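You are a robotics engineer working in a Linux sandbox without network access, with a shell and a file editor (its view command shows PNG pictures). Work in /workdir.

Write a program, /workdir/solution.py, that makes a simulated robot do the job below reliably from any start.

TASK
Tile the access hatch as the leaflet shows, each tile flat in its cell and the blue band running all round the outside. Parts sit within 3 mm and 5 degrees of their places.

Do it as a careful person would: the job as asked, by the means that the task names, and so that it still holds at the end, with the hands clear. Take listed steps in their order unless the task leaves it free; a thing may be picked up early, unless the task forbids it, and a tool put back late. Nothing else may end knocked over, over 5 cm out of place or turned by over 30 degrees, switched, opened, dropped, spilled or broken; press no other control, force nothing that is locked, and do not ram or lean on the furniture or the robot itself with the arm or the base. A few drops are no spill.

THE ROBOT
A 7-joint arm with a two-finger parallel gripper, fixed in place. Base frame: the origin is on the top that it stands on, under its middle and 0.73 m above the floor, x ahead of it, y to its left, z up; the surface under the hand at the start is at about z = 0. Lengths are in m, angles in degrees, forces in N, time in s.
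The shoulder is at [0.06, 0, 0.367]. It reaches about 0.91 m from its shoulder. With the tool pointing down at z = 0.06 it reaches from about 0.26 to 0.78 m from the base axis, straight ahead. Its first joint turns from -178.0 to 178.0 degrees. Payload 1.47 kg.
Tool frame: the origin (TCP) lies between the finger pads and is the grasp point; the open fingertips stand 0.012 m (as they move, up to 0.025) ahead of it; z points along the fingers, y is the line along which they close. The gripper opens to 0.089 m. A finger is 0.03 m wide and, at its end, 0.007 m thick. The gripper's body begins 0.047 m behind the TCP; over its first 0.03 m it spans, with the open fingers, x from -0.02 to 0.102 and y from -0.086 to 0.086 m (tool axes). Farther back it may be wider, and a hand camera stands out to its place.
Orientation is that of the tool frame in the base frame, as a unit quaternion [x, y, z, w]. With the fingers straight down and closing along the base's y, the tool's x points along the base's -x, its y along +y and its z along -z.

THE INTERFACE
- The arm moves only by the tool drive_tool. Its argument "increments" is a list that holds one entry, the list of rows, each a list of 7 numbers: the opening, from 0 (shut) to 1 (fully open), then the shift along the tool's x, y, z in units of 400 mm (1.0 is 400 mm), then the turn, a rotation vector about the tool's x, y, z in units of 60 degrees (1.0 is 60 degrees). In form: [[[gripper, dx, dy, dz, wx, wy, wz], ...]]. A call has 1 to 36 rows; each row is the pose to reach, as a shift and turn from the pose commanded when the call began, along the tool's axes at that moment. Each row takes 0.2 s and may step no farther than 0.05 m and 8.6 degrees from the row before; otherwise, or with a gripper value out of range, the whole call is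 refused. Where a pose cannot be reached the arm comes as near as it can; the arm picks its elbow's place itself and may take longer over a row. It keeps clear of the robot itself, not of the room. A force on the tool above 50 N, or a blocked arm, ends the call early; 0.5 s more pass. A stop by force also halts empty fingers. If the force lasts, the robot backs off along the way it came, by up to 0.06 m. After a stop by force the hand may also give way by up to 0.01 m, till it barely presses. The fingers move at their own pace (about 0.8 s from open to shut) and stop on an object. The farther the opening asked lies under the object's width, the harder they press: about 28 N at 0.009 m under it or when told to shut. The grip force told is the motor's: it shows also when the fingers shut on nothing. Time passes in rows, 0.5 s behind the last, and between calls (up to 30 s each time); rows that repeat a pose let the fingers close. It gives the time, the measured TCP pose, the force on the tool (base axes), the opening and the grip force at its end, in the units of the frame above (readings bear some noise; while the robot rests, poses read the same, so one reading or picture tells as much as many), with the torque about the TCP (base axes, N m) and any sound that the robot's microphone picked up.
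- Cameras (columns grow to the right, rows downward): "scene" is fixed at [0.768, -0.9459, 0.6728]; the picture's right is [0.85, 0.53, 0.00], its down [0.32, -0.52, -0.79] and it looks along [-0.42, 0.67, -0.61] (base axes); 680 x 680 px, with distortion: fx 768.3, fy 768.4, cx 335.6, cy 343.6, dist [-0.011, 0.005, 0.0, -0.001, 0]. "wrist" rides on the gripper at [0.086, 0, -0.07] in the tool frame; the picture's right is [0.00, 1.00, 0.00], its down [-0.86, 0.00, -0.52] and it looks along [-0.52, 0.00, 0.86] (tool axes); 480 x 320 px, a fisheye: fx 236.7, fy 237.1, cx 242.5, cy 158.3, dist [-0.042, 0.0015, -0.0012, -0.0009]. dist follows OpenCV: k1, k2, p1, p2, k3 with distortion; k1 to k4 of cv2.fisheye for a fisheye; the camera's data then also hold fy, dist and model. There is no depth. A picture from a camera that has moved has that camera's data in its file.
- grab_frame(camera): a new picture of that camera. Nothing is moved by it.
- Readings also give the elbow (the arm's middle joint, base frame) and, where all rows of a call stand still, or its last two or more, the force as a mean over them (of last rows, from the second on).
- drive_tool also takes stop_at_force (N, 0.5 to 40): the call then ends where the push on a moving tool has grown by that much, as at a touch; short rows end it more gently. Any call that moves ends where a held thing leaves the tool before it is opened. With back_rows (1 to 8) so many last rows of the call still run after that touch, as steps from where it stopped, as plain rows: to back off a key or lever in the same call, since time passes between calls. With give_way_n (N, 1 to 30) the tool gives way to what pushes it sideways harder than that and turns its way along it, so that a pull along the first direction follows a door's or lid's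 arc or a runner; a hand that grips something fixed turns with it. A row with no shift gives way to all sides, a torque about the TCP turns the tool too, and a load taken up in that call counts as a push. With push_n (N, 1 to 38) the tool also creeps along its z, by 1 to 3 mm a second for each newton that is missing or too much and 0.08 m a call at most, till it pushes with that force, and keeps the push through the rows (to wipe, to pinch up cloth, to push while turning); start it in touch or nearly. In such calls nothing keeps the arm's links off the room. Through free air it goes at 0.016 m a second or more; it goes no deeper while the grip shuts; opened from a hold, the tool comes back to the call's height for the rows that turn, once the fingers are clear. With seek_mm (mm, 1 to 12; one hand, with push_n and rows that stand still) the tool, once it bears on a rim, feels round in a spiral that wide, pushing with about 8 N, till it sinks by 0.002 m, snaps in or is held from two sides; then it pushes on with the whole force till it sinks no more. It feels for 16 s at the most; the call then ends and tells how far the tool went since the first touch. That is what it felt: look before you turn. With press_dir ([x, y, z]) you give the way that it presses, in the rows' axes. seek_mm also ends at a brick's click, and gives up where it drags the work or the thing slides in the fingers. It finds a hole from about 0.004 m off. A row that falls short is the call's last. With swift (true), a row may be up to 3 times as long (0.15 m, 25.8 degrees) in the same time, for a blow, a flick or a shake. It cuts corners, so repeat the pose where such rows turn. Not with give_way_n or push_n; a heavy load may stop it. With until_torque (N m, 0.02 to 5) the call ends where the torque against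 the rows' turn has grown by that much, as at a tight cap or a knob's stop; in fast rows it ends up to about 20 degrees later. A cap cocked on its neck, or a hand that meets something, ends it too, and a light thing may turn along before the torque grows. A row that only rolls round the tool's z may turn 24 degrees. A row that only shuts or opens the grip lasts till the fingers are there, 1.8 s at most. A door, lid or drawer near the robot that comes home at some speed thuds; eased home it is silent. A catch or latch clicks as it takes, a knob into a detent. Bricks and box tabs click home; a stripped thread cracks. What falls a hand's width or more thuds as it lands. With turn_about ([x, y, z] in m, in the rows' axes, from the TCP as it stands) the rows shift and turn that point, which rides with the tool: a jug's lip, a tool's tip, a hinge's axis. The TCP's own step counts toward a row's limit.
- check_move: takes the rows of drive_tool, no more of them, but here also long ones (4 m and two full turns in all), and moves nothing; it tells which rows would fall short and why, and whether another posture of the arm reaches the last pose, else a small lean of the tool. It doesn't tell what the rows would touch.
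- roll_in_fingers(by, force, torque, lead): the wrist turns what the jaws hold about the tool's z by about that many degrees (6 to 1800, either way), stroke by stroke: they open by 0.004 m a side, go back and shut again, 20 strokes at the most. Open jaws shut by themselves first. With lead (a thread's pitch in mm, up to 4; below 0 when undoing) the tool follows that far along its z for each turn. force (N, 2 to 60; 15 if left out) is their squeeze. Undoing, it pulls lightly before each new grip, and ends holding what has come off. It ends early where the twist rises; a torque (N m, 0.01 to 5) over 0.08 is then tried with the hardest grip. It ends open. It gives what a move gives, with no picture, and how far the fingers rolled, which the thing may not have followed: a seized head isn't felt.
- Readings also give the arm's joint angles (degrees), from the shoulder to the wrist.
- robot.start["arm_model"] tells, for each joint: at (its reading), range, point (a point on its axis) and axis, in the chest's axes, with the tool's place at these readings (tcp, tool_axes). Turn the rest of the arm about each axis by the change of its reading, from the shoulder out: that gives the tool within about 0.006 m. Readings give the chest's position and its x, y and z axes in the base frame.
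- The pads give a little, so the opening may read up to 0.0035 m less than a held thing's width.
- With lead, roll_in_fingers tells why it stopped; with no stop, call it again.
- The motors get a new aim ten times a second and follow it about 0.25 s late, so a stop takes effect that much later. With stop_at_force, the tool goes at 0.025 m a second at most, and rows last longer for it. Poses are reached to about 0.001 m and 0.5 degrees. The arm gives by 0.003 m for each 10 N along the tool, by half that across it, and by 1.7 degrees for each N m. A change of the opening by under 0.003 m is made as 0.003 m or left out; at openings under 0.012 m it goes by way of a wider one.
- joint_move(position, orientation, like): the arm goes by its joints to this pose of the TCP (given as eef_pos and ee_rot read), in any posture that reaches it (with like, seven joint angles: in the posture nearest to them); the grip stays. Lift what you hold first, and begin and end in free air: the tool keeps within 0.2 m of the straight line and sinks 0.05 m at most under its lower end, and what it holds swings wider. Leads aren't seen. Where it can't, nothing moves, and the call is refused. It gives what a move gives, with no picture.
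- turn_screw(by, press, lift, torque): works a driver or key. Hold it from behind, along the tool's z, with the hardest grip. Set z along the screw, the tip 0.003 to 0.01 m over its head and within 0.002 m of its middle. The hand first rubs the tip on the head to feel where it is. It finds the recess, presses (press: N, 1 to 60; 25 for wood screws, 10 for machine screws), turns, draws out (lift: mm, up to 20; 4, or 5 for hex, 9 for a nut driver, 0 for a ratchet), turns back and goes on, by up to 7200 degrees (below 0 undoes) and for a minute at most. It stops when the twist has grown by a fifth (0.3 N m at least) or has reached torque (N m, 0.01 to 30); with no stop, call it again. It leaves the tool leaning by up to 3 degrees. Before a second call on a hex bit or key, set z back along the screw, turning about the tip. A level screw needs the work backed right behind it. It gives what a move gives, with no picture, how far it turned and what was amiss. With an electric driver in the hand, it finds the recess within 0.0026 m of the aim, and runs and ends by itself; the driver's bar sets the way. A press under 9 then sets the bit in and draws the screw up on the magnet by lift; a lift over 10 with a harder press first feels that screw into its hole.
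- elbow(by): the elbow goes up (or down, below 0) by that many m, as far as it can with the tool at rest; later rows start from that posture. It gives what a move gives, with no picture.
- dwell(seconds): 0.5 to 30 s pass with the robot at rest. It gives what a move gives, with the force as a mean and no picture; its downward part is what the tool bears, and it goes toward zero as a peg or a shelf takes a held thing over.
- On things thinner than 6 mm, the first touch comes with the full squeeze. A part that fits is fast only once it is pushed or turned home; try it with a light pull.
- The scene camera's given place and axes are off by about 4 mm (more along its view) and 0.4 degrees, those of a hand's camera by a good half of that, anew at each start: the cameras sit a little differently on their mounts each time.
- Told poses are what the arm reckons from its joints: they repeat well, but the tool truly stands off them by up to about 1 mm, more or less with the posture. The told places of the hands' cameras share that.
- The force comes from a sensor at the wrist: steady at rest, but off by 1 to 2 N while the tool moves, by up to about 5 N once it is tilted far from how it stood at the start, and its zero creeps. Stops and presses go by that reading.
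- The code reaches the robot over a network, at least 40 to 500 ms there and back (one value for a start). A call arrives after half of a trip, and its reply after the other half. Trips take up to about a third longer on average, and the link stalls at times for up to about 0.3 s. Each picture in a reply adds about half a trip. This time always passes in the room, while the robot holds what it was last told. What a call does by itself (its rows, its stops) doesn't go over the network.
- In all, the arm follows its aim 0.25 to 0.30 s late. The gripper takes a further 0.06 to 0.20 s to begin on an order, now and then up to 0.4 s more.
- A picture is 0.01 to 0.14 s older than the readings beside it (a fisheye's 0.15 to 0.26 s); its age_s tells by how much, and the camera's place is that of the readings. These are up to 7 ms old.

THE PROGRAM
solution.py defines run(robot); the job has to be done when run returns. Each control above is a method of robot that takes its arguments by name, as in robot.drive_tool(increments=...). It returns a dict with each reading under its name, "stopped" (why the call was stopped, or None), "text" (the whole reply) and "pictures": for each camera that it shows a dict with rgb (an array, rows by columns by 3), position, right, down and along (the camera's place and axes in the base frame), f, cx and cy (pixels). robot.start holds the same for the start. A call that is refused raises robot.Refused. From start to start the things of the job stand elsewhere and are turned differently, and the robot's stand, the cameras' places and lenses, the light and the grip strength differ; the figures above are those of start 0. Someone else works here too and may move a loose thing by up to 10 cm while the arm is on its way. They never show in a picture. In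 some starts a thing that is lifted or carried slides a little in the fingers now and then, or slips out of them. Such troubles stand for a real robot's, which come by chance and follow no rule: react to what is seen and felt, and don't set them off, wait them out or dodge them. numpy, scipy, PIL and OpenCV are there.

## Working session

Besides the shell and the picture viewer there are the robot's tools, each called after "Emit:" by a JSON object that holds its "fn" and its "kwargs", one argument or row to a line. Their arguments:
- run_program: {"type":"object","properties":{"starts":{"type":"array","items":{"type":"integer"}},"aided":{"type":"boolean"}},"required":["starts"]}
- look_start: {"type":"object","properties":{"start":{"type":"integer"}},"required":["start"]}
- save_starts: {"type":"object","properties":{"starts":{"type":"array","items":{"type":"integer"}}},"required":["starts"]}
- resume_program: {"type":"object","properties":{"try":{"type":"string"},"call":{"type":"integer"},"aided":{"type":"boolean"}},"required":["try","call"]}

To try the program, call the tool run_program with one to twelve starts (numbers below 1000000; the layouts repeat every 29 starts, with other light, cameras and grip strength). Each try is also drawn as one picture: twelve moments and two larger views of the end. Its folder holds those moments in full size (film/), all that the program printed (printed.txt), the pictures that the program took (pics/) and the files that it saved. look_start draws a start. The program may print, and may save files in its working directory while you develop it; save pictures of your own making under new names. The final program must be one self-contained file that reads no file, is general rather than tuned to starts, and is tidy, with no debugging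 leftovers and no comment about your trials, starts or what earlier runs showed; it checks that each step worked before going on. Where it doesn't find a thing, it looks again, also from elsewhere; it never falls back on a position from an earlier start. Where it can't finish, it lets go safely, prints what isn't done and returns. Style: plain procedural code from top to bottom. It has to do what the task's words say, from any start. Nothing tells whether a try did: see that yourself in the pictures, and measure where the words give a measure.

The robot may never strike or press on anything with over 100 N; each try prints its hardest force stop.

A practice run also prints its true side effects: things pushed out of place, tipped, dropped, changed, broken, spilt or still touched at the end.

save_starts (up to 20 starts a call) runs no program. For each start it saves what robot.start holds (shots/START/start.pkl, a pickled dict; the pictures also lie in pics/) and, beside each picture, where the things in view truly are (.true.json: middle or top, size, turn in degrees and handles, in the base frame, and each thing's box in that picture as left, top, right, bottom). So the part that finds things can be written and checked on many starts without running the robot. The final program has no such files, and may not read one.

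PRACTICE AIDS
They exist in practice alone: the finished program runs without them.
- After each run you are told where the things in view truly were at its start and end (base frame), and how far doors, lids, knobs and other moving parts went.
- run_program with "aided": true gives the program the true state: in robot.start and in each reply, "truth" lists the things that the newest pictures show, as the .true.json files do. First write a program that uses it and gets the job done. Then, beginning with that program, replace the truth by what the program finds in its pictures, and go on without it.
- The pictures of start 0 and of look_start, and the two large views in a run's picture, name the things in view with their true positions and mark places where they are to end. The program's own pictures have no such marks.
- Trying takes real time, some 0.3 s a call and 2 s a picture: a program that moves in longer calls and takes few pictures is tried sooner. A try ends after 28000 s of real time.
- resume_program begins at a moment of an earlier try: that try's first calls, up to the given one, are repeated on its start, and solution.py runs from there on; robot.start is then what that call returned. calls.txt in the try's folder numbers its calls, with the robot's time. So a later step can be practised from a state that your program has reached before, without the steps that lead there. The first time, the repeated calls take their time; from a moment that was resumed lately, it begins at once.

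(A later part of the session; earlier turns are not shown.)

```bash
mkdir -p /workdir/dev; cd /workdir/dev; cat > base0.py <<'EOF'
import numpy as np, cv2, pickle, time
from scipy.spatial.transform import Rotation as Rot
S={}
def down(yaw):
    c,s=np.cos(np.radians(yaw)),np.sin(np.radians(yaw))
    return np.array([[c,s,0],[s,-c,0],[0,0,-1.]])
def note(r):
    S['r']=r; S['p']=np.array(r['eef_pos']); S['R']=Rot.from_quat(r['ee_rot']).as_matrix()
def init(robot):
    note(robot.start); S['cp']=S['p'].copy(); S['cR']=S['R'].copy(); S['g']=1.0; S['n']=0
def rows_to(p,R,g,step=0.04,turn=8,hold=0):
    d=S['cR'].T@(np.array(p)-S['cp']); w=np.degrees(Rot.from_matrix(S['cR'].T@R).as_rotvec())
    n=max(1,int(np.ceil(max(np.linalg.norm(d)/step,np.linalg.norm(w)/turn))))
    rows=[[g,*(d*k/n/0.4),*(w*k/n/60)] for k in range(1,n+1)]
    return [[float(x) for x in r] for r in rows+[rows[-1]]*hold]
def move(robot,p,R=None,w=None,step=0.04,hold=0,**kw):
    R=S['cR'] if R is None else R
    if w is not None: S['g']=min(1,w/0.0889)
    r=robot.drive_tool(increments=[rows_to(p,R,S['g'],step,hold=hold)],**kw)
    note(r)
    if r['stopped']: S['cp']=S['p'].copy(); S['cR']=S['R'].copy()
    else: S['cp']=np.array(p,float); S['cR']=R
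    print('move',np.round(p,4),'->',r['eef_pos'],r['ee_rot'],r['ft_force'],r['grip_width'],r['grasp_force'],r['stopped'],list(r['pictures']),r['t'])
    return r
def snap(robot,name,cam='wrist'):
    r=robot.grab_frame(camera=cam)
    pickle.dump(dict(r,eef=S['p'],R=S['R']),open(name+'.pkl','wb'))
    return r
EOF
cat > e1.py <<'EOF'
def run(robot):
    init(robot)
    print(robot.start.get('truth'))
    r=move(robot,[0.38,0.33,0.25],down(180)); print(r['text']); print(r.keys())
    r=snap(robot,'a0'); print(r.keys(), r['text'])
    move(robot,[0.38,0.36,0.15],down(180)); snap(robot,'a1')
    move(robot,[0.38,0.36,0.08],down(180)); snap(robot,'a2')
    move(robot,[0.38,0.33,0.08],down(270)); snap(robot,'a3')
    move(robot,[0.33,0.30,0.055],down(270)); snap(robot,'a4')
    # touch the board with various openings
    for w in (0.0889,0.066,0.052,0.0):
        move(robot,[0.38,0.15,0.07],down(270),w=w,hold=3)
        move(robot,[0.38,0.15,0.048])
        r=move(robot,[0.38,0.15,0.02],step=0.001,stop_at_force=3); print(r['text'])
        r=robot.dwell(seconds=0.5); print(r['text'])
        move(robot,[0.38,0.15,0.07])
    for xy in ([0.38,0.37],[0.38+0.028,0.37],[0.38,0.37-0.028],[0.38,0.37-0.086],[0.38-0.112,0.37],[0.38+0.112,0.37]):
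        move(robot,[*xy,0.07])
        move(robot,[*xy,0.054])
        r=move(robot,[*xy,0.035],step=0.0006,stop_at_force=3)
        r=robot.dwell(seconds=0.5); print('TOUCH',xy,r['eef_pos'],r['ft_force'])
        move(robot,[*xy,0.07])
    move(robot,[0.38,0.21,0.07],w=0.066,hold=3); snap(robot,'b0')
    move(robot,[0.38,0.21,0.046]); snap(robot,'b1')
    r=move(robot,[0.38,0.21,0.046],w=0.04,hold=3); snap(robot,'b2'); print(r['text'])
    move(robot,[0.38,0.21,0.07]); r=snap(robot,'b3'); print(r.get('truth'))
    move(robot,[0.38,0.314,0.07]); snap(robot,'b4'); snap(robot,'b4s','scene')
    r=move(robot,[0.38,0.314,0.055]);snap(robot,'b5')
    r=move(robot,[0.38,0.314,0.04],step=0.0006,stop_at_force=3);r=snap(robot,'b6'); print(r.get('truth'))
    move(robot,S['p'],w=0.058,hold=3)
    move(robot,[0.38,0.314,0.08]);r=snap(robot,'b7'); print(r.get('truth'))
    r=robot.check_move(increments=[rows_to([0.68,0.435,0.046],down(270),1,step=1)]); print(r)
    r=robot.check_move(increments=[rows_to([0.08,0.265,0.046],down(270),1,step=1)]); print(r)
EOF
cat base0.py e1.py > ../solution.py
```

```text
(no output)
```

Emit:
{"fn": "run_program", "kwargs": {
  "starts": [3],
  "aided": true
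}}

```text
start 3: the program ran to its end; ended at 111 s after 80 calls; force stops 0; side effects: none; picture: runs/004_start3/film.png
truly, at the start (base frame, m): corner tile middle [0.165, 0.435, 0.023], turned -90.0 degrees; corner tile middle [0.295, 0.21, 0.023], turned 91.0 degrees; corner tile middle [0.595, 0.265, 0.023], turned -92.0 degrees; corner tile middle [0.68, 0.265, 0.023], turned 92.0 degrees; border tile middle [0.165, 0.35, 0.023], turned 0.0 degrees; border tile middle [0.595, 0.435, 0.023], turned -178.0 degrees; border tile middle [0.08, 0.435, 0.023], turned -87.0 degrees; border tile middle [0.68, 0.435, 0.023], turned 178.0 degrees; border tile middle [0.08, 0.35, 0.023], turned 90.0 degrees; border tile middle [0.38, 0.21, 0.023], turned 179.0 degrees; border tile middle [0.08, 0.265, 0.023], turned -92.0 degrees; border tile middle [0.68, 0.35, 0.023], turned -178.0 degrees; flower tile middle [0.595, 0.35, 0.023], turned -92.0 degrees; flower tile middle [0.165, 0.265, 0.023], turned -90.0 degrees; star tile middle [0.465, 0.21, 0.023], turned 178.0 degrees; hatch panel middle [0.38, 0.37, 0.019], turned 0.0 degrees
truly, at the end (base frame, m): corner tile middle [0.183, 0.539, 0.023], turned -93.0 degrees; corner tile middle [0.315, 0.31, 0.023], turned 95.0 degrees; corner tile middle [0.605, 0.349, 0.023], turned -95.0 degrees; corner tile middle [0.69, 0.346, 0.023], turned 89.0 degrees; border tile middle [0.179, 0.454, 0.023], turned -3.0 degrees; border tile middle [0.613, 0.519, 0.023], turned 179.0 degrees; border tile middle [0.098, 0.543, 0.023], turned -90.0 degrees; border tile middle [0.698, 0.515, 0.023], turned 176.0 degrees; border tile middle [0.094, 0.458, 0.023], turned 87.0 degrees; border tile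 middle [0.388, 0.306, 0.023], turned 177.0 degrees; border tile middle [0.09, 0.373, 0.023], turned -94.0 degrees; border tile middle [0.694, 0.431, 0.023], turned 179.0 degrees; flower tile middle [0.609, 0.434, 0.023], turned -95.0 degrees; flower tile middle [0.175, 0.369, 0.023], turned -93.0 degrees; star tile middle [0.473, 0.3, 0.023], turned 175.0 degrees; tile hatch job board middle [0.392, 0.4, 0.009], turned -3.0 degrees
 0.4, 0.009], 'size': [0.72, 0.36, 0.018], 'yaw': -3.0, 'tilt': 0, 'foot_top_z': [0.0, 0.018]}], 'pictures': {}}
{'stopped': None, 'text': 'every row is in reach', 'every row is in reach': '', 'truth': [{'name': 'corner tile', 'centre': [0.183, 0.539, 0.023], 'size': [0.052, 0.052, 0.01], 'yaw': -93.0, 'tilt': 0, 'foot_top_z': [0.018, 0.028]}, {'name': 'corner tile', 'centre': [0.315, 0.31, 0.023], 'size': [0.052, 0.052, 0.01], 'yaw': 95.0, 'tilt': 0, 'foot_top_z': [0.018, 0.028]}, {'name': 'corner tile', 'centre': [0.605, 0.349, 0.023], 'size': [0.052, 0.052, 0.01], 'yaw': -95.0, 'tilt': 0, 'foot_top_z': [0.018, 0.028]}, {'name': 'corner tile', 'centre': [0.69, 0.346, 0.023], 'size': [0.052, 0.052, 0.01], 'yaw': 89.0, 'tilt': 0, 'foot_top_z': [0.018, 0.028]}, {'name': 'border tile', 'centre': [0.179, 0.454, 0.023], 'size': [0.052, 0.052, 0.01], 'yaw': -3.0, 'tilt': 0, 'foot_top_z': [0.018, 0.028]}, {'name': 'border tile', 'centre': [0.613, 0.519, 0.023], 'size': [0.052, 0.052, 0.01], 'yaw': 179.0, 'tilt': 0, 'foot_top_z': [0.018, 0.028]}, {'name': 'border tile', 'centre': [0.098, 0.543, 0.023], 'size': [0.052, 0.052, 0.01], 'yaw': -90.0, 'tilt': 0, 'foot_top_z': [0.018, 0.028]}, {'name': 'border tile', 'centre': [0.698, 0.515, 0.023], 'size': [0.052, 0.052, 0.01], 'yaw': 176.0, 'tilt': 0, 'foot_top_z': [0.018, 0.028]}, {'name': 'border tile',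 'centre': [0.094, 0.458, 0.023], 'size': [0.052, 0.052, 0.01], 'yaw': 87.0, 'tilt': 0, 'foot_top_z': [0.018, 0.028]}, {'name': 'border tile', 'centre': [0.388, 0.306, 0.023], 'size': [0.052, 0.052, 0.01], 'yaw': 177.0, 'tilt': 0, 'foot_top_z': [0.018, 0.028]}, {'name': 'border tile', 'centre': [0.09, 0.373, 0.023], 'size': [0.052, 0.052, 0.01], 'yaw': -94.0, 'tilt': 0, 'foot_top_z': [0.018, 0.028]}, {'name': 'border tile', 'centre': [0.694, 0.431, 0.023], 'size': [0.052, 0.052, 0.01], 'yaw': 179.0, 'tilt': 0, 'foot_top_z': [0.018, 0.028]}, {'name': 'flower tile', 'centre': [0.609, 0.434, 0.023], 'size': [0.052, 0.052, 0.01], 'yaw': -95.0, 'tilt': 0, 'foot_top_z': [0.018, 0.028]}, {'name': 'flower tile', 'centre': [0.175, 0.369, 0.023], 'size': [0.052, 0.052, 0.01], 'yaw': -93.0, 'tilt': 0, 'foot_top_z': [0.018, 0.028]}, {'name': 'star tile', 'centre': [0.473, 0.3, 0.023], 'size': [0.052, 0.052, 0.01], 'yaw': 175.0, 'tilt': 0, 'foot_top_z': [0.018, 0.028]}, {'name': 'tile hatch job board', 'centre': [0.392, 0.4, 0.009], 'size': [0.72, 0.36, 0.018], 'yaw': -3.0, 'tilt': 0, 'foot_top_z': [0.0, 0.018]}], 'pictures': {}}
```

```bash
cd /workdir/runs/004_start3; ls . pics film; cut -c1-400 printed.txt | head -150; head -30 calls.txt | cut -c1-200
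```

```text
.:
a0.pkl
a1.pkl
a2.pkl
a3.pkl
a4.pkl
b0.pkl
b1.pkl
b2.pkl
b3.pkl
b4.pkl
b4s.pkl
b5.pkl
b6.pkl
b7.pkl
calls.txt
film
film.png
pics
printed.txt
solution.py

film:
00_0s.png
01_12s.png
02_22s.png
03_29s.png
04_40s.png
05_51s.png
06_65s.png
07_77s.png
08_88s.png
09_93s.png
10_102s.png
11_111s.png

pics:
000_scene.json
000_scene.png
000_wrist.json
000_wrist.png
002_wrist.json
002_wrist.png
005_wrist.json
005_wrist.png
007_wrist.json
007_wrist.png
010_wrist.json
010_wrist.png
012_wrist.json
012_wrist.png
077_wrist.json
077_wrist.png
080_wrist.json
080_wrist.png
082_wrist.json
082_wrist.png
085_wrist.json
085_wrist.png
087_wrist.json
087_wrist.png
088_scene.json
088_scene.png
090_wrist.json
090_wrist.png
092_wrist.json
092_wrist.png
096_wrist.json
096_wrist.png
[{'name': 'corner tile', 'centre': [0.165, 0.435, 0.023], 'size': [0.052, 0.052, 0.01], 'yaw': -90.0, 'tilt': 0, 'foot_top_z': [0.018, 0.028]}, {'name': 'corner tile', 'centre': [0.295, 0.21, 0.023], 'size': [0.052, 0.052, 0.01], 'yaw': 91.0, 'tilt': 0, 'foot_top_z': [0.018, 0.028]}, {'name': 'corner tile', 'centre': [0.595, 0.265, 0.023], 'size': [0.052, 0.052, 0.01], 'yaw': -92.0, 'tilt': 0, 'fo
move [0.38 0.33 0.25] -> [0.3796, 0.3305, 0.2498] [-0.001, 1.0, 0.0, 0.0] [-0.2, 0.1, -0.1] 0.0887 0.0 None [] 2.7
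t: 2.7
eef_pos: [0.3796, 0.3305, 0.2498]
ee_rot: [-0.001, 1.0, 0.0, 0.0]
ft_force: [-0.2, 0.1, -0.1]
moment: [-0.01, -0.02, -0.01]
grip_width: 0.0887
grasp_force: 0.0
joint angles: [52.2, 3.6, -6.3, 126.2, 0.5, 50.2, -134.5]
elbow: [0.1079, 0.052, 0.6561]
joints allow a turn about the tool's z of: [310.0, -40.0]
chest position: [0.0, 0.0, 0.3671]
chest axes: [[1.0, 0.0, 0.0], [0.0, 1.0, 0.0], [0.0, 0.0, 1.0]]
dict_keys(['stopped', 'text', 't', 'eef_pos', 'ee_rot', 'ft_force', 'moment', 'grip_width', 'grasp_force', 'joint angles', 'elbow', "joints allow a turn about the tool's z of", 'chest position', 'chest axes', 'truth', 'pictures'])
dict_keys(['stopped', 'text', 'taken', 'truth', 'pictures']) taken
move [0.38 0.36 0.15] -> [0.3805, 0.3598, 0.1499] [0.0, 1.0, 0.0, 0.0] [-0.2, 0.2, -0.1] 0.0887 0.1 None [] 5.3
move [0.38 0.36 0.08] -> [0.3804, 0.3598, 0.08] [0.0, 1.0, 0.0, 0.0] [0.3, -0.3, -0.1] 0.0887 0.0 None [] 7.0
move [0.38 0.33 0.08] -> [0.3797, 0.3303, 0.0792] [-0.706, 0.708, -0.002, -0.001] [0.1, -0.1, 0.1] 0.0887 0.0 None [] 11.7
move [0.33  0.3   0.055] -> [0.3306, 0.3002, 0.0545] [-0.706, 0.708, -0.001, -0.001] [0.1, -0.3, 0.1] 0.0887 0.1 None [] 14.1
move [0.38 0.15 0.07] -> [0.3502, 0.2414, 0.0608] [-0.706, 0.708, -0.001, 0.0] [0.2, -0.1, -0.1] 0.0887 0.1 None [] 15.8
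move [0.38  0.15  0.048] -> [0.3496, 0.2424, 0.0402] [-0.707, 0.707, 0.0, 0.0] [-0.9, -0.2, 3.0] 0.0891 0.0 None [] 16.8
move [0.38 0.15 0.02] -> [0.3495, 0.2425, 0.0402] [-0.707, 0.707, 0.0, 0.0] [0.0, -0.2, 0.4] 0.0887 0.5 stopped in row 2: the force on the tool changed by as much as was asked; the commanded pose now lies on the row's line, as far along as the tool got [] 18.0
t: 18.0
eef_pos: [0.3495, 0.2425, 0.0402]
ee_rot: [-0.707, 0.707, 0.0, 0.0]
ft_force: [0.0, -0.2, 0.4]
moment: [0.02, 0.0, 0.0]
grip_width: 0.0887
grasp_force: 0.5
joint angles: [-40.8, 73.7, 71.1, 138.3, -92.9, 65.4, -174.5]
elbow: [0.3088, -0.149, 0.4329]
joints allow a turn about the tool's z of: [350.0, 0.0]
chest position: [0.0, 0.0, 0.3671]
chest axes: [[1.0, 0.0, 0.0], [0.0, 1.0, 0.0], [0.0, 0.0, 1.0]]
stopped in row 2: the force on the tool changed by as much as was asked; the commanded pose now lies on the row's line, as far along as the tool got
t: 19.3
eef_pos: [0.3495, 0.2424, 0.0402]
ee_rot: [-0.706, 0.708, 0.0, 0.0]
ft_force: [-0.2, -0.2, 0.6]
mean force: [-0.04, -0.06, 0.49]
moment: [0.04, 0.0, -0.02]
grip_width: 0.0887
grasp_force: 0.1
joint angles: [-40.8, 73.7, 71.1, 138.4, -92.9, 65.4, -174.5]
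elbow: [0.3088, -0.149, 0.4329]
chest position: [0.0, 0.0, 0.3671]
chest axes: [[1.0, 0.0, 0.0], [0.0, 1.0, 0.0], [0.0, 0.0, 1.0]]
move [0.38 0.15 0.07] -> [0.3528, 0.2338, 0.0423] [-0.707, 0.707, -0.001, 0.001] [0.3, 0.1, -0.1] 0.0887 0.1 None [] 20.3
move [0.38 0.15 0.07] -> [0.3572, 0.2347, 0.0468] [-0.706, 0.708, -0.005, 0.006] [4.6, -0.6, 7.3] 0.0673 3.0 None [] 22.3
move [0.38  0.15  0.048] -> [0.3539, 0.2378, 0.0308] [0.708, -0.706, 0.006, -0.006] [-0.1, 0.6, 20.0] 0.0731 9.0 None [] 23.3
move [0.38 0.15 0.02] -> [0.3504, 0.2383, 0.0301] [-0.707, 0.708, 0.004, 0.0] [-1.0, -1.6, 6.0] 0.0677 0.7 stopped in row 1: the force on the tool changed by as much as was asked; the commanded pose now lies on the row's line, as far along as the tool got [] 24.3
t: 24.3
eef_pos: [0.3504, 0.2383, 0.0301]
ee_rot: [-0.707, 0.708, 0.004, 0.0]
ft_force: [-1.0, -1.6, 6.0]
moment: [-0.06, 0.03, -0.03]
grip_width: 0.0677
grasp_force: 0.7
joint angles: [-39.4, 70.4, 67.8, 138.0, -92.3, 60.5, -174.7]
elbow: [0.3089, -0.142, 0.4471]
joints allow a turn about the tool's z of: [350.0, 0.0]
chest position: [0.0, 0.0, 0.3671]
chest axes: [[1.0, 0.0, 0.0001], [0.0, 1.0, 0.0], [-0.0001, 0.0, 1.0]]
stopped in row 1: the force on the tool changed by as much as was asked; the commanded pose now lies on the row's line, as far along as the tool got
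t: 25.6
eef_pos: [0.3522, 0.2381, 0.03]
ee_rot: [0.708, -0.707, -0.003, -0.001]
ft_force: [2.0, -1.8, 6.7]
mean force: [-0.56, -1.6, 7.37]
moment: [-0.05, 0.06, 0.02]
grip_width: 0.0789
grasp_force: 2.7
joint angles: [-39.4, 70.3, 67.8, 137.8, -92.3, 60.4, -175.0]
elbow: [0.3089, -0.142, 0.4471]
chest position: [0.0, 0.0, 0.3671]
chest axes: [[1.0, 0.0, 0.0001], [0.0, 1.0, 0.0], [-0.0001, 0.0, 1.0]]
move [0.38 0.15 0.07] -> [0.354, 0.2331, 0.0339] [-0.706, 0.709, 0.005, 0.004] [1.0, 3.0, 5.5] 0.0694 0.3 None [] 27.1
move [0.38 0.15 0.07] -> [0.3545, 0.2322, 0.0351] [-0.706, 0.708, -0.001, 0.003] [1.0, -0.7, 10.1] 0.0568 3.4 None [] 29.3
move [0.38  0.15  0.048] -> [0.3537, 0.234, 0.0182] [0.708, -0.706, -0.004, 0.003] [0.0, -0.3, 21.6] 0.0605 6.2 None [] 30.8
move [0.38 0.15 0.02] -> [0.3548, 0.2342, 0.0205] [0.708, -0.706, -0.003, 0.002] [-0.2, -0.9, 6.6] 0.0575 0.0 stopped in row 3: the force on the tool changed by as much as was asked; the commanded pose now lies on the row's line, as far along as the tool got [] 32.1
t: 32.1
eef_pos: [0.3548, 0.2342, 0.0205]
ee_rot: [0.708, -0.706, -0.003, 0.002]
ft_force: [-0.2, -0.9, 6.6]
moment: [-0.06, -0.05, 0.0]
grip_width: 0.0575
grasp_force: 0.0
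joint angles: [-36.3, 65.7, 63.6, 136.9, -90.6, 54.6, -175.3]
elbow: [0.3109, -0.1259, 0.4659]
joints allow a turn about the tool's z of: [350.0, 0.0]
chest position: [0.0, 0.0, 0.3671]
chest axes: [[1.0, 0.0, 0.0001], [0.0, 1.0, 0.0001], [-0.0001, -0.0001, 1.0]]
stopped in row 3: the force on the tool changed by as much as was asked; the commanded pose now lies on the row's line, as far along as the tool got
t: 33.4
eef_pos: [0.3548, 0.2343, 0.0207]
ee_rot: [0.708, -0.706, -0.004, 0.002]
ft_force: [0.8, -0.4, 6.8]
mean force: [0.76, -0.32, 6.99]
moment: [-0.06, 0.02, 0.02]
grip_width: 0.0585
grasp_force: 1.1
joint angles: [-36.5, 65.7, 63.6, 137.0, -90.5, 54.5, -175.4]
elbow: [0.31, -0.127, 0.4661]
chest position: [0.0, 0.0, 0.3671]
chest axes: [[1.0, 0.0, 0.0001], [0.0, 1.0, 0.0001], [-0.0001, -0.0001, 1.0]]
move [0.38 0.15 0.07] -> [0.3552, 0.2344, 0.0224] [0.708, -0.706, -0.005, 0.001] [0.1, 1.3, 5.9] 0.0571 0.2 None [] 34.4
move [0.38 0.15 0.07] -> [0.3505, 0.2343, 0.0249] [0.708, -0.707, -0.002, 0.001] [-7.3, -0.9, 15.3] 0.0452 12.8 None [] 36.8
move [0.38  0.15  0.048] -> [0.3524, 0.2371, 0.0151] [0.709, -0.705, 0.001, -0.001] [-6.9, -4.2, 43.0] 0.0585 9.4 None [] 38.3
move [0.38 0.15 0.02] -> [0.3524, 0.2393, 0.0182] [0.711, -0.703, 0.002, -0.001] [-2.1, -2.3, 11.9] 0.0524 6.3 stopped in row 3: the force on the tool changed by as much as was asked; the commanded pose now lies on the row's line, as far along as the tool got [] 39.7
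t: 39.7
eef_pos: [0.3524, 0.2393, 0.0182]
ee_rot: [0.711, -0.703, 0.002, -0.001]
ft_force: [-2.1, -2.3, 11.9]
moment: [-0.06, 0.01, 0.03]
grip_width: 0.0524
grasp_force: 6.3
joint angles: [-33.1, 62.6, 61.4, 136.8, -90.0, 51.3, -173.9]
elbow: [0.313, -0.1099, 0.479]
joints allow a turn about the tool's z of: [350.0, 0.0]
chest position: [0.0, 0.0, 0.3671]
chest axes: [[1.0, 0.0, 0.0001], [0.0, 1.0, 0.0001], [-0.0001, -0.0001, 1.0]]
stopped in row 3: the force on the tool changed by as much as was asked; the commanded pose now lies on the row's line, as far along as the tool got
t: 41.0
eef_pos: [0.3512, 0.2399, 0.0195]
ee_rot: [0.71, -0.704, 0.002, -0.002]
ft_force: [-3.9, -1.4, 13.0]
mean force: [-3.81, -1.42, 12.81]
moment: [-0.11, 0.05, -0.07]
grip_width: 0.0483
grasp_force: 9.3
joint angles: [-33.2, 62.4, 61.5, 137.1, -90.0, 51.2, -173.7]
elbow: [0.3121, -0.1098, 0.48]
chest position: [0.0, 0.0, 0.3671]
chest axes: [[1.0, 0.0, 0.0002], [0.0, 1.0, 0.0001], [-0.0002, -0.0001, 1.0]]
move [0.38 0.15 0.07] -> [0.3577, 0.2307, 0.0274] [0.711, -0.703, 0.004, -0.004] [2.0, -2.0, 6.4] 0.0425 13.3 stopped in row 2: the held thing left the tool; the commanded pose is now the measured one [] 42.6
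move [0.38 0.37 0.07] -> [0.3774, 0.3646, 0.0622] [0.711, -0.703, 0.006, 0.007] [-1.8, -10.4, -2.7] 0.0289 19.8 None [] 44.3
move [0.38  0.37  0.054] -> [0.3773, 0.3635, 0.0464] [0.711, -0.703, 0.006, 0.007] [-1.7, -11.5, -2.8] 0.0289 20.2 None [] 45.3
move [0.38  0.37  0.035] -> [0.3774, 0.3633, 0.0382] [0.711, -0.703, 0.006, 0.007] [0.5, -1.6, 0.4] 0.0289 19.7 stopped in row 16: the force on the tool changed by as much as was asked; the commanded pose now lies on the row's line, as far along as the tool got [] 49.3
TOUCH [0.38, 0.37] [0.3774, 0.3633, 0.0382] [0.1, -0.7, 0.0]
move [0.38 0.37 0.07] -> [0.3792, 0.3697, 0.0694] [0.711, -0.703, 0.005, 0.007] [0.1, 0.1, -0.2] 0.0289 19.8 None [] 52.3
move [0.408 0.37  0.07 ] -> [0.3936, 0.3699, 0.0691] [0.711, -0.703, 0.006, 0.007] [0.2, 0.2, 0.0] 0.0289 20.1 None [] 53.5
move [0.408 0.37  0.054] -> [0.393, 0.3699, 0.0534] [0.711, -0.703, 0.005, 0.007] [0.9, -0.1, 0.0] 0.0289 20.3 None [] 54.5
move [0.408 0.37  0.035] -> [0.3932, 0.37, 0.0506] [0.711, -0.703, 0.005, 0.007] [0.6, 0.0, 0.2] 0.0289 19.7 stopped in row 7: the force on the tool changed by as much as was asked; the commanded pose now lies on the row's line, as far along as the tool got [] 56.8
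TOUCH [0.40800000000000003, 0.37] [0.3932, 0.37, 0.0506] [0.7, -0.1, -0.1]
move [0.408 0.37  0.07 ] -> [0.4061, 0.3698, 0.0711] [-0.704, 0.71, -0.009, -0.001] [0.3, 0.0, -0.4] 0.0289 20.4 None [] 59.5
move [0.38  0.342 0.07 ] -> [0.4063, 0.3698, 0.071] [-0.704, 0.71, -0.009, -0.001] [0.4, -0.1, -0.4] 0.0289 19.8 None [] 60.5
move [0.38  0.342 0.054] -> [0.4069, 0.3697, 0.0551] [-0.703, 0.711, -0.009, -0.001] [0.5, -0.1, -0.5] 0.0289 20.3 None [] 61.6
move [0.38  0.342 0.035] -> [0.407, 0.3697, 0.0505] [-0.704, 0.71, -0.009, -0.001] [0.5, 0.1, -0.3] 0.0289 20.0 stopped in row 13: the force on the tool changed by as much as was asked; the commanded pose now lies on the row's line, as far along as the tool got [] 64.9
TOUCH [0.38, 0.34199999999999997] [0.4069, 0.3697, 0.0505] [0.4, -0.2, 0.5]
1 2.7 s drive_tool
2 3.0 s grab_frame
3 5.3 s drive_tool
4 5.6 s grab_frame
5 7.0 s drive_tool
6 7.3 s grab_frame
7 11.7 s drive_tool
8 12.0 s grab_frame
9 14.1 s drive_tool
10 14.4 s grab_frame
11 15.8 s drive_tool
12 16.8 s drive_tool
13 18.0 s drive_tool
14 19.3 s dwell
15 20.3 s drive_tool
16 22.3 s drive_tool
17 23.3 s drive_tool
18 24.3 s drive_tool
19 25.6 s dwell
20 27.1 s drive_tool
21 29.3 s drive_tool
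22 30.8 s drive_tool
23 32.1 s drive_tool
24 33.4 s dwell
25 34.4 s drive_tool
26 36.8 s drive_tool
27 38.3 s drive_tool
28 39.7 s drive_tool
29 41.0 s dwell
30 42.6 s drive_tool
```

View /workdir/runs/004_start3/film.png

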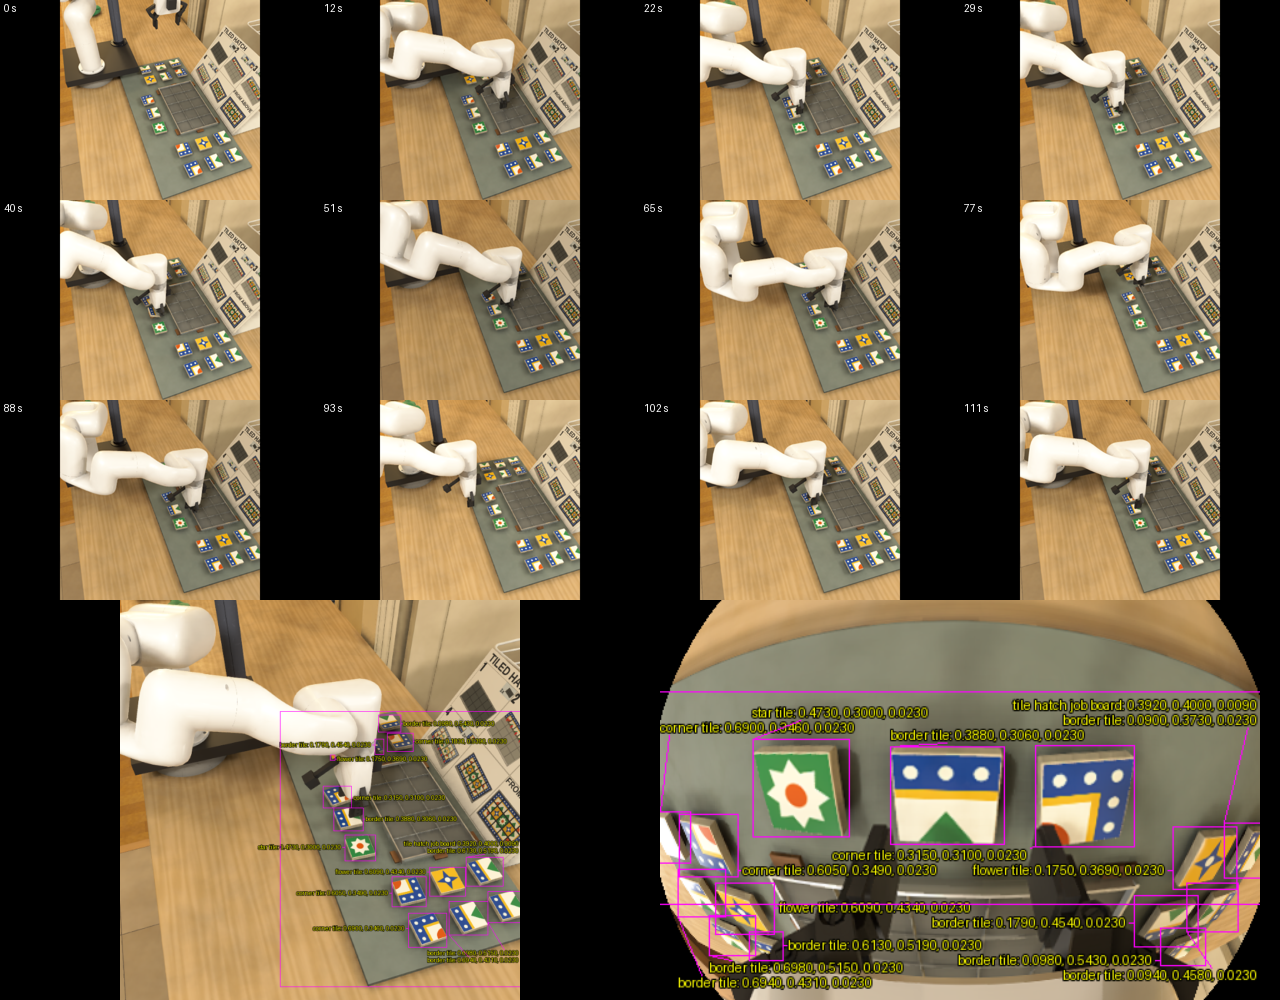

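```bash
cd /workdir; python3 -c "
import pickle,json,numpy as np,cv2
ims=[pickle.load(open(f'runs/004_start3/{s}.pkl','rb'))['pictures']['wrist']['rgb'] for s in ('a1','a2','a3','a4')]
m=np.vstack([np.hstack(ims[i:i+2]) for i in (0,2)])
cv2.imwrite('pics/w1.png',cv2.resize(m[...,::-1],None,fx=2,fy=2,interpolation=cv2.INTER_CUBIC))
"; tail -3 runs/004_start3/printed.txt | cut -c1-300
```

```text
[{'name': 'corner tile', 'centre': [0.183, 0.539, 0.023], 'size': [0.052, 0.052, 0.01], 'yaw': -93.0, 'tilt': 0, 'foot_top_z': [0.018, 0.028]}, {'name': 'corner tile', 'centre': [0.315, 0.31, 0.023], 'size': [0.052, 0.052, 0.01], 'yaw': 95.0, 'tilt': 0, 'foot_top_z': [0.018, 0.028]}, {'name': 'corne
{'stopped': None, 'text': 'would fall short: row 1 (row 1: joint 7 at its end (1 is at the shoulder); short by 0.305 m and 2.0 degrees; no clear posture reaches the last pose from here; it does with the tool turned by [21.0, -21.0, 0.0] degrees about the base axes)', 'would fall short': 'row 1 (row 
{'stopped': None, 'text': 'every row is in reach', 'every row is in reach': '', 'truth': [{'name': 'corner tile', 'centre': [0.183, 0.539, 0.023], 'size': [0.052, 0.052, 0.01], 'yaw': -93.0, 'tilt': 0, 'foot_top_z': [0.018, 0.028]}, {'name': 'corner tile', 'centre': [0.315, 0.31, 0.023], 'size': [0.
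```

View /workdir/pics/w1.png

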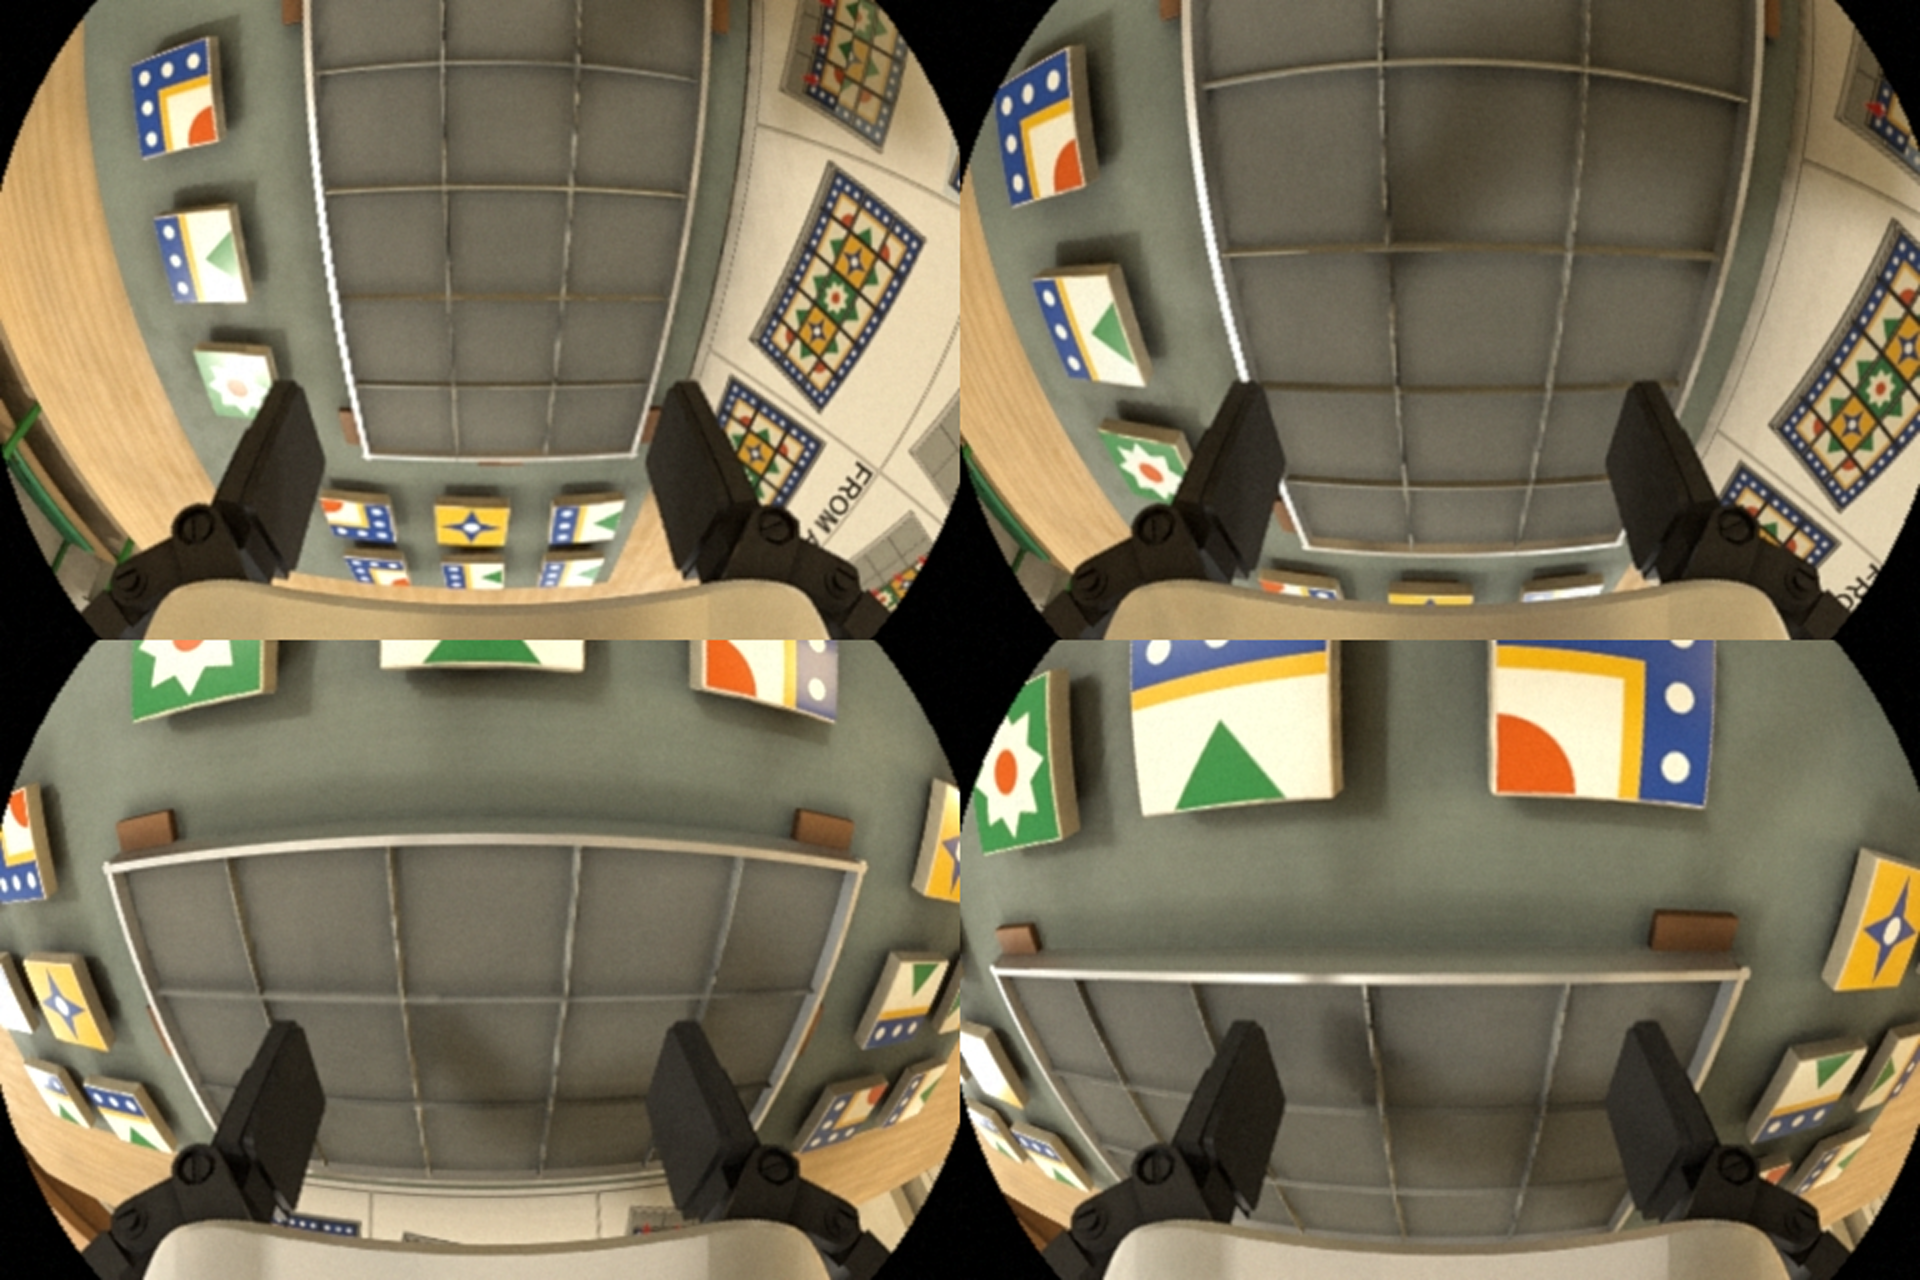

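```bash
cd /workdir/dev; cat > kin0.py <<'EOF'
import numpy as np, pickle
from scipy.spatial.transform import Rotation as Rot
def load(s):
    d=pickle.load(open(f'/workdir/shots/{s}/start.pkl','rb')); m=d['arm_model']
    return d,m
def fk(m,q):
    R=np.eye(3); t=np.zeros(3); P=[];A=[]
    for i in range(7):
        a=np.array(m['axis'][i]); a=a/np.linalg.norm(a); p=np.array(m['point'][i])
        P.append(R@p+t); A.append(R@a)
        Ri=Rot.from_rotvec(a*np.radians(q[i]-m['at'][i])).as_matrix()
        t=R@(p-Ri@p)+t; R=R@Ri
    return R@np.array(m['tcp'])+t+[0,0,.367], R@np.array(m['tool_axes']).T, np.array(P)+[0,0,.367], np.array(A)
if __name__=='__main__':
    np.set_printoptions(precision=4,suppress=True)
    for s in (0,3,7):
        d,m=load(s)
        p,R,P,A=fk(m,np.zeros(7)); print(p,R,P,A,sep='\n')
        print(fk(m,[52.2, 3.6, -6.3, 126.2, 0.5, 50.2, -134.5])[:2])
        print(fk(m,[-40.8, 73.7, 71.1, 138.3, -92.9, 65.4, -174.5])[:2])
    for s in range(40):
        d,m=load(s); print(s,d['joint angles'])
EOF
python3 kin0.py; cd ..; python3 - <<'EOF'
import re
for l in open('runs/004_start3/printed.txt'):
    if 'would fall' in l: print(l[:700])
EOF
```

```text
[-0.041   0.0001  1.2493]
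[[-1.     -0.0001  0.0001]
 [ 0.0001 -1.      0.    ]
 [ 0.0001  0.      1.    ]]
[[ 0.06    0.      0.367 ]
 [ 0.06    0.      0.367 ]
 [ 0.06   -0.0001  0.66  ]
 [ 0.1125 -0.      0.66  ]
 [ 0.035  -0.      1.0026]
 [ 0.035  -0.      1.0026]
 [-0.041   0.0001  1.0995]]
[[ 0.      0.      1.    ]
 [ 0.      1.      0.    ]
 [ 0.0001  0.      1.    ]
 [ 0.      1.     -0.    ]
 [ 0.      0.0001  1.    ]
 [ 0.      1.     -0.    ]
 [ 0.0001  0.      1.    ]]
(array([0.3794, 0.3304, 0.2498]), array([[-1.    , -0.0017,  0.0004],
       [-0.0017,  1.    ,  0.0001],
       [-0.0004,  0.0001, -1.    ]]))
(array([0.3499, 0.242 , 0.04  ]), array([[-0.0016, -1.    ,  0.0006],
       [-1.    ,  0.0016, -0.    ],
       [ 0.    , -0.0006, -1.    ]]))
[-0.0409  0.      1.2493]
[[-1.     -0.0002  0.    ]
 [ 0.0002 -1.      0.    ]
 [ 0.      0.      1.    ]]
[[ 0.06    0.      0.367 ]
 [ 0.06    0.      0.367 ]
 [ 0.06   -0.      0.6601]
 [ 0.1125  0.      0.66  ]
 [ 0.0351 -0.      1.0025]
 [ 0.0351 -0.      1.0025]
 [-0.0409  0.      1.0995]]
[[ 0.      0.      1.    ]
 [ 0.0001  1.      0.    ]
 [-0.0001  0.      1.    ]
 [ 0.0001  1.      0.    ]
 [ 0.     -0.      1.    ]
 [ 0.0003  1.      0.    ]
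 [ 0.      0.      1.    ]]
(array([0.3794, 0.3303, 0.2498]), array([[-1.    , -0.0015,  0.0004],
       [-0.0015,  1.    ,  0.0001],
       [-0.0004,  0.0001, -1.    ]]))
(array([0.3497, 0.2419, 0.04  ]), array([[-0.0015, -1.    ,  0.0006],
       [-1.    ,  0.0015, -0.0001],
       [ 0.0001, -0.0006, -1.    ]]))
[-0.0411  0.      1.2494]
[[-1.     -0.      0.0001]
 [ 0.     -1.      0.    ]
 [ 0.0001  0.      1.    ]]
[[ 0.06    0.      0.367 ]
 [ 0.06    0.      0.367 ]
 [ 0.06    0.      0.6601]
 [ 0.1125 -0.      0.6601]
 [ 0.035  -0.      1.0026]
 [ 0.035  -0.      1.0026]
 [-0.0411  0.      1.0996]]
[[ 0.      0.      1.    ]
 [-0.      1.      0.    ]
 [ 0.0001 -0.      1.    ]
 [-0.0001  1.     -0.    ]
 [ 0.      0.0001  1.    ]
 [-0.0001  1.      0.    ]
 [ 0.0001  0.      1.    ]]
(array([0.3795, 0.3305, 0.2499]), array([[-1.    , -0.0018,  0.0004],
       [-0.0018,  1.    ,  0.    ],
       [-0.0004,  0.    , -1.    ]]))
(array([0.35  , 0.2421, 0.04  ]), array([[-0.0015, -1.    ,  0.0007],
       [-1.    ,  0.0015, -0.    ],
       [ 0.    , -0.0007, -1.    ]]))
0 [-46.3, -15.9, 6.2, 138.6, 2.1, 57.3, 138.6]
1 [-82.6, -25.1, 4.9, 140.5, 2.3, 64.4, 100.8]
2 [94.7, -35.3, -64.5, 126.8, -33.0, 73.1, -134.3]
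3 [63.8, -21.3, 6.6, 137.6, 2.7, 63.6, -111.2]
4 [-56.3, 9.3, -4.7, 118.7, 1.0, 52.1, 118.5]
5 [60.2, 49.7, -93.4, 116.8, 51.8, 75.4, 127.2]
6 [87.2, -30.4, -71.7, 133.9, -33.3, 61.2, -144.3]
7 [83.1, -6.8, 5.9, 126.4, 0.8, 60.3, -91.5]
8 [-53.1, 6.6, 18.7, 119.4, -2.6, 54.4, 147.1]
9 [86.2, -33.9, -70.5, 132.6, -35.2, 64.6, -143.8]
10 [-59.0, -6.7, 3.0, 130.4, 0.4, 56.3, 123.7]
11 [81.2, -9.5, 6.1, 125.8, 1.1, 63.6, -93.3]
12 [-106.0, -53.0, 73.4, 130.4, 51.5, 77.3, 122.3]
13 [-54.5, -13.1, 21.8, 125.7, 5.2, 66.6, 144.6]
14 [65.3, -11.3, -43.1, 139.1, -10.2, 49.6, -150.6]
15 [86.3, -44.9, -58.9, 128.3, -37.8, 81.2, -136.6]
16 [89.1, -42.3, -60.0, 127.8, -36.4, 79.2, -135.1]
17 [67.8, 12.2, 7.3, 115.3, -1.9, 52.5, -103.9]
18 [82.0, -14.3, 5.7, 139.2, 1.7, 55.0, -93.4]
19 [63.1, -16.1, 5.9, 144.9, 2.1, 51.1, -112.5]
20 [51.3, -9.5, 6.1, 137.8, 1.3, 51.7, -123.5]
21 [89.1, 10.6, 6.0, 112.2, -1.3, 57.2, -84.3]
22 [54.1, -17.9, 7.4, 133.3, 2.5, 64.5, -119.9]
23 [85.3, -41.4, -63.1, 133.7, -38.2, 72.4, -137.3]
24 [78.2, -11.7, 6.2, 126.9, 1.4, 64.6, -96.6]
25 [50.2, -3.8, 6.5, 128.9, 0.5, 54.9, -123.6]
26 [29.4, 3.9, 9.3, 114.8, -0.7, 61.4, -140.9]
27 [56.6, -18.4, 7.1, 139.4, 2.6, 58.9, -118.1]
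28 [54.0, -29.4, 6.0, 142.7, 3.2, 66.6, -122.1]
29 [-58.0, -15.1, 35.3, 131.3, 9.8, 61.5, 151.6]
30 [-37.2, 5.8, -7.5, 120.0, 0.9, 54.3, 134.9]
31 [-59.5, -9.7, 3.8, 138.1, 0.8, 51.6, 123.7]
32 [76.0, -41.5, -63.2, 127.5, -37.3, 77.4, -150.6]
33 [93.5, -36.4, -65.7, 127.6, -34.5, 72.6, -135.5]
34 [-60.9, 5.0, -2.2, 118.6, 0.2, 56.4, 116.8]
35 [-75.7, -21.3, 5.9, 137.1, 2.4, 64.2, 108.8]
36 [24.2, 2.9, 9.4, 114.6, -0.5, 62.5, -146.2]
37 [75.9, -44.4, -60.3, 135.0, -39.0, 75.0, -143.5]
38 [-62.3, 4.2, -1.5, 124.4, 0.1, 51.4, 116.2]
39 [-63.9, -19.8, 3.9, 146.0, 1.6, 53.8, 118.9]
{'stopped': None, 'text': 'would fall short: row 1 (row 1: joint 7 at its end (1 is at the shoulder); short by 0.305 m and 2.0 degrees; no clear posture reaches the last pose from here; it does with the tool turned by [21.0, -21.0, 0.0] degrees about the base axes)', 'would fall short': 'row 1 (row 1: joint 7 at its end (1 is at the shoulder); short by 0.305 m and 2.0 degrees; no clear posture reaches the last pose from here; it does with the tool turned by [21.0, -21.0, 0.0] degrees about the base axes)', 'truth': [{'name': 'corner tile', 'centre': [0.183, 0.539, 0.023], 'size': [0.052, 0.052, 0.01], 'yaw': -93.0, 'tilt': 0, 'foot_top_z': [0.018, 0.028]}, {'name': 'corner tile', 'centre': [
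```

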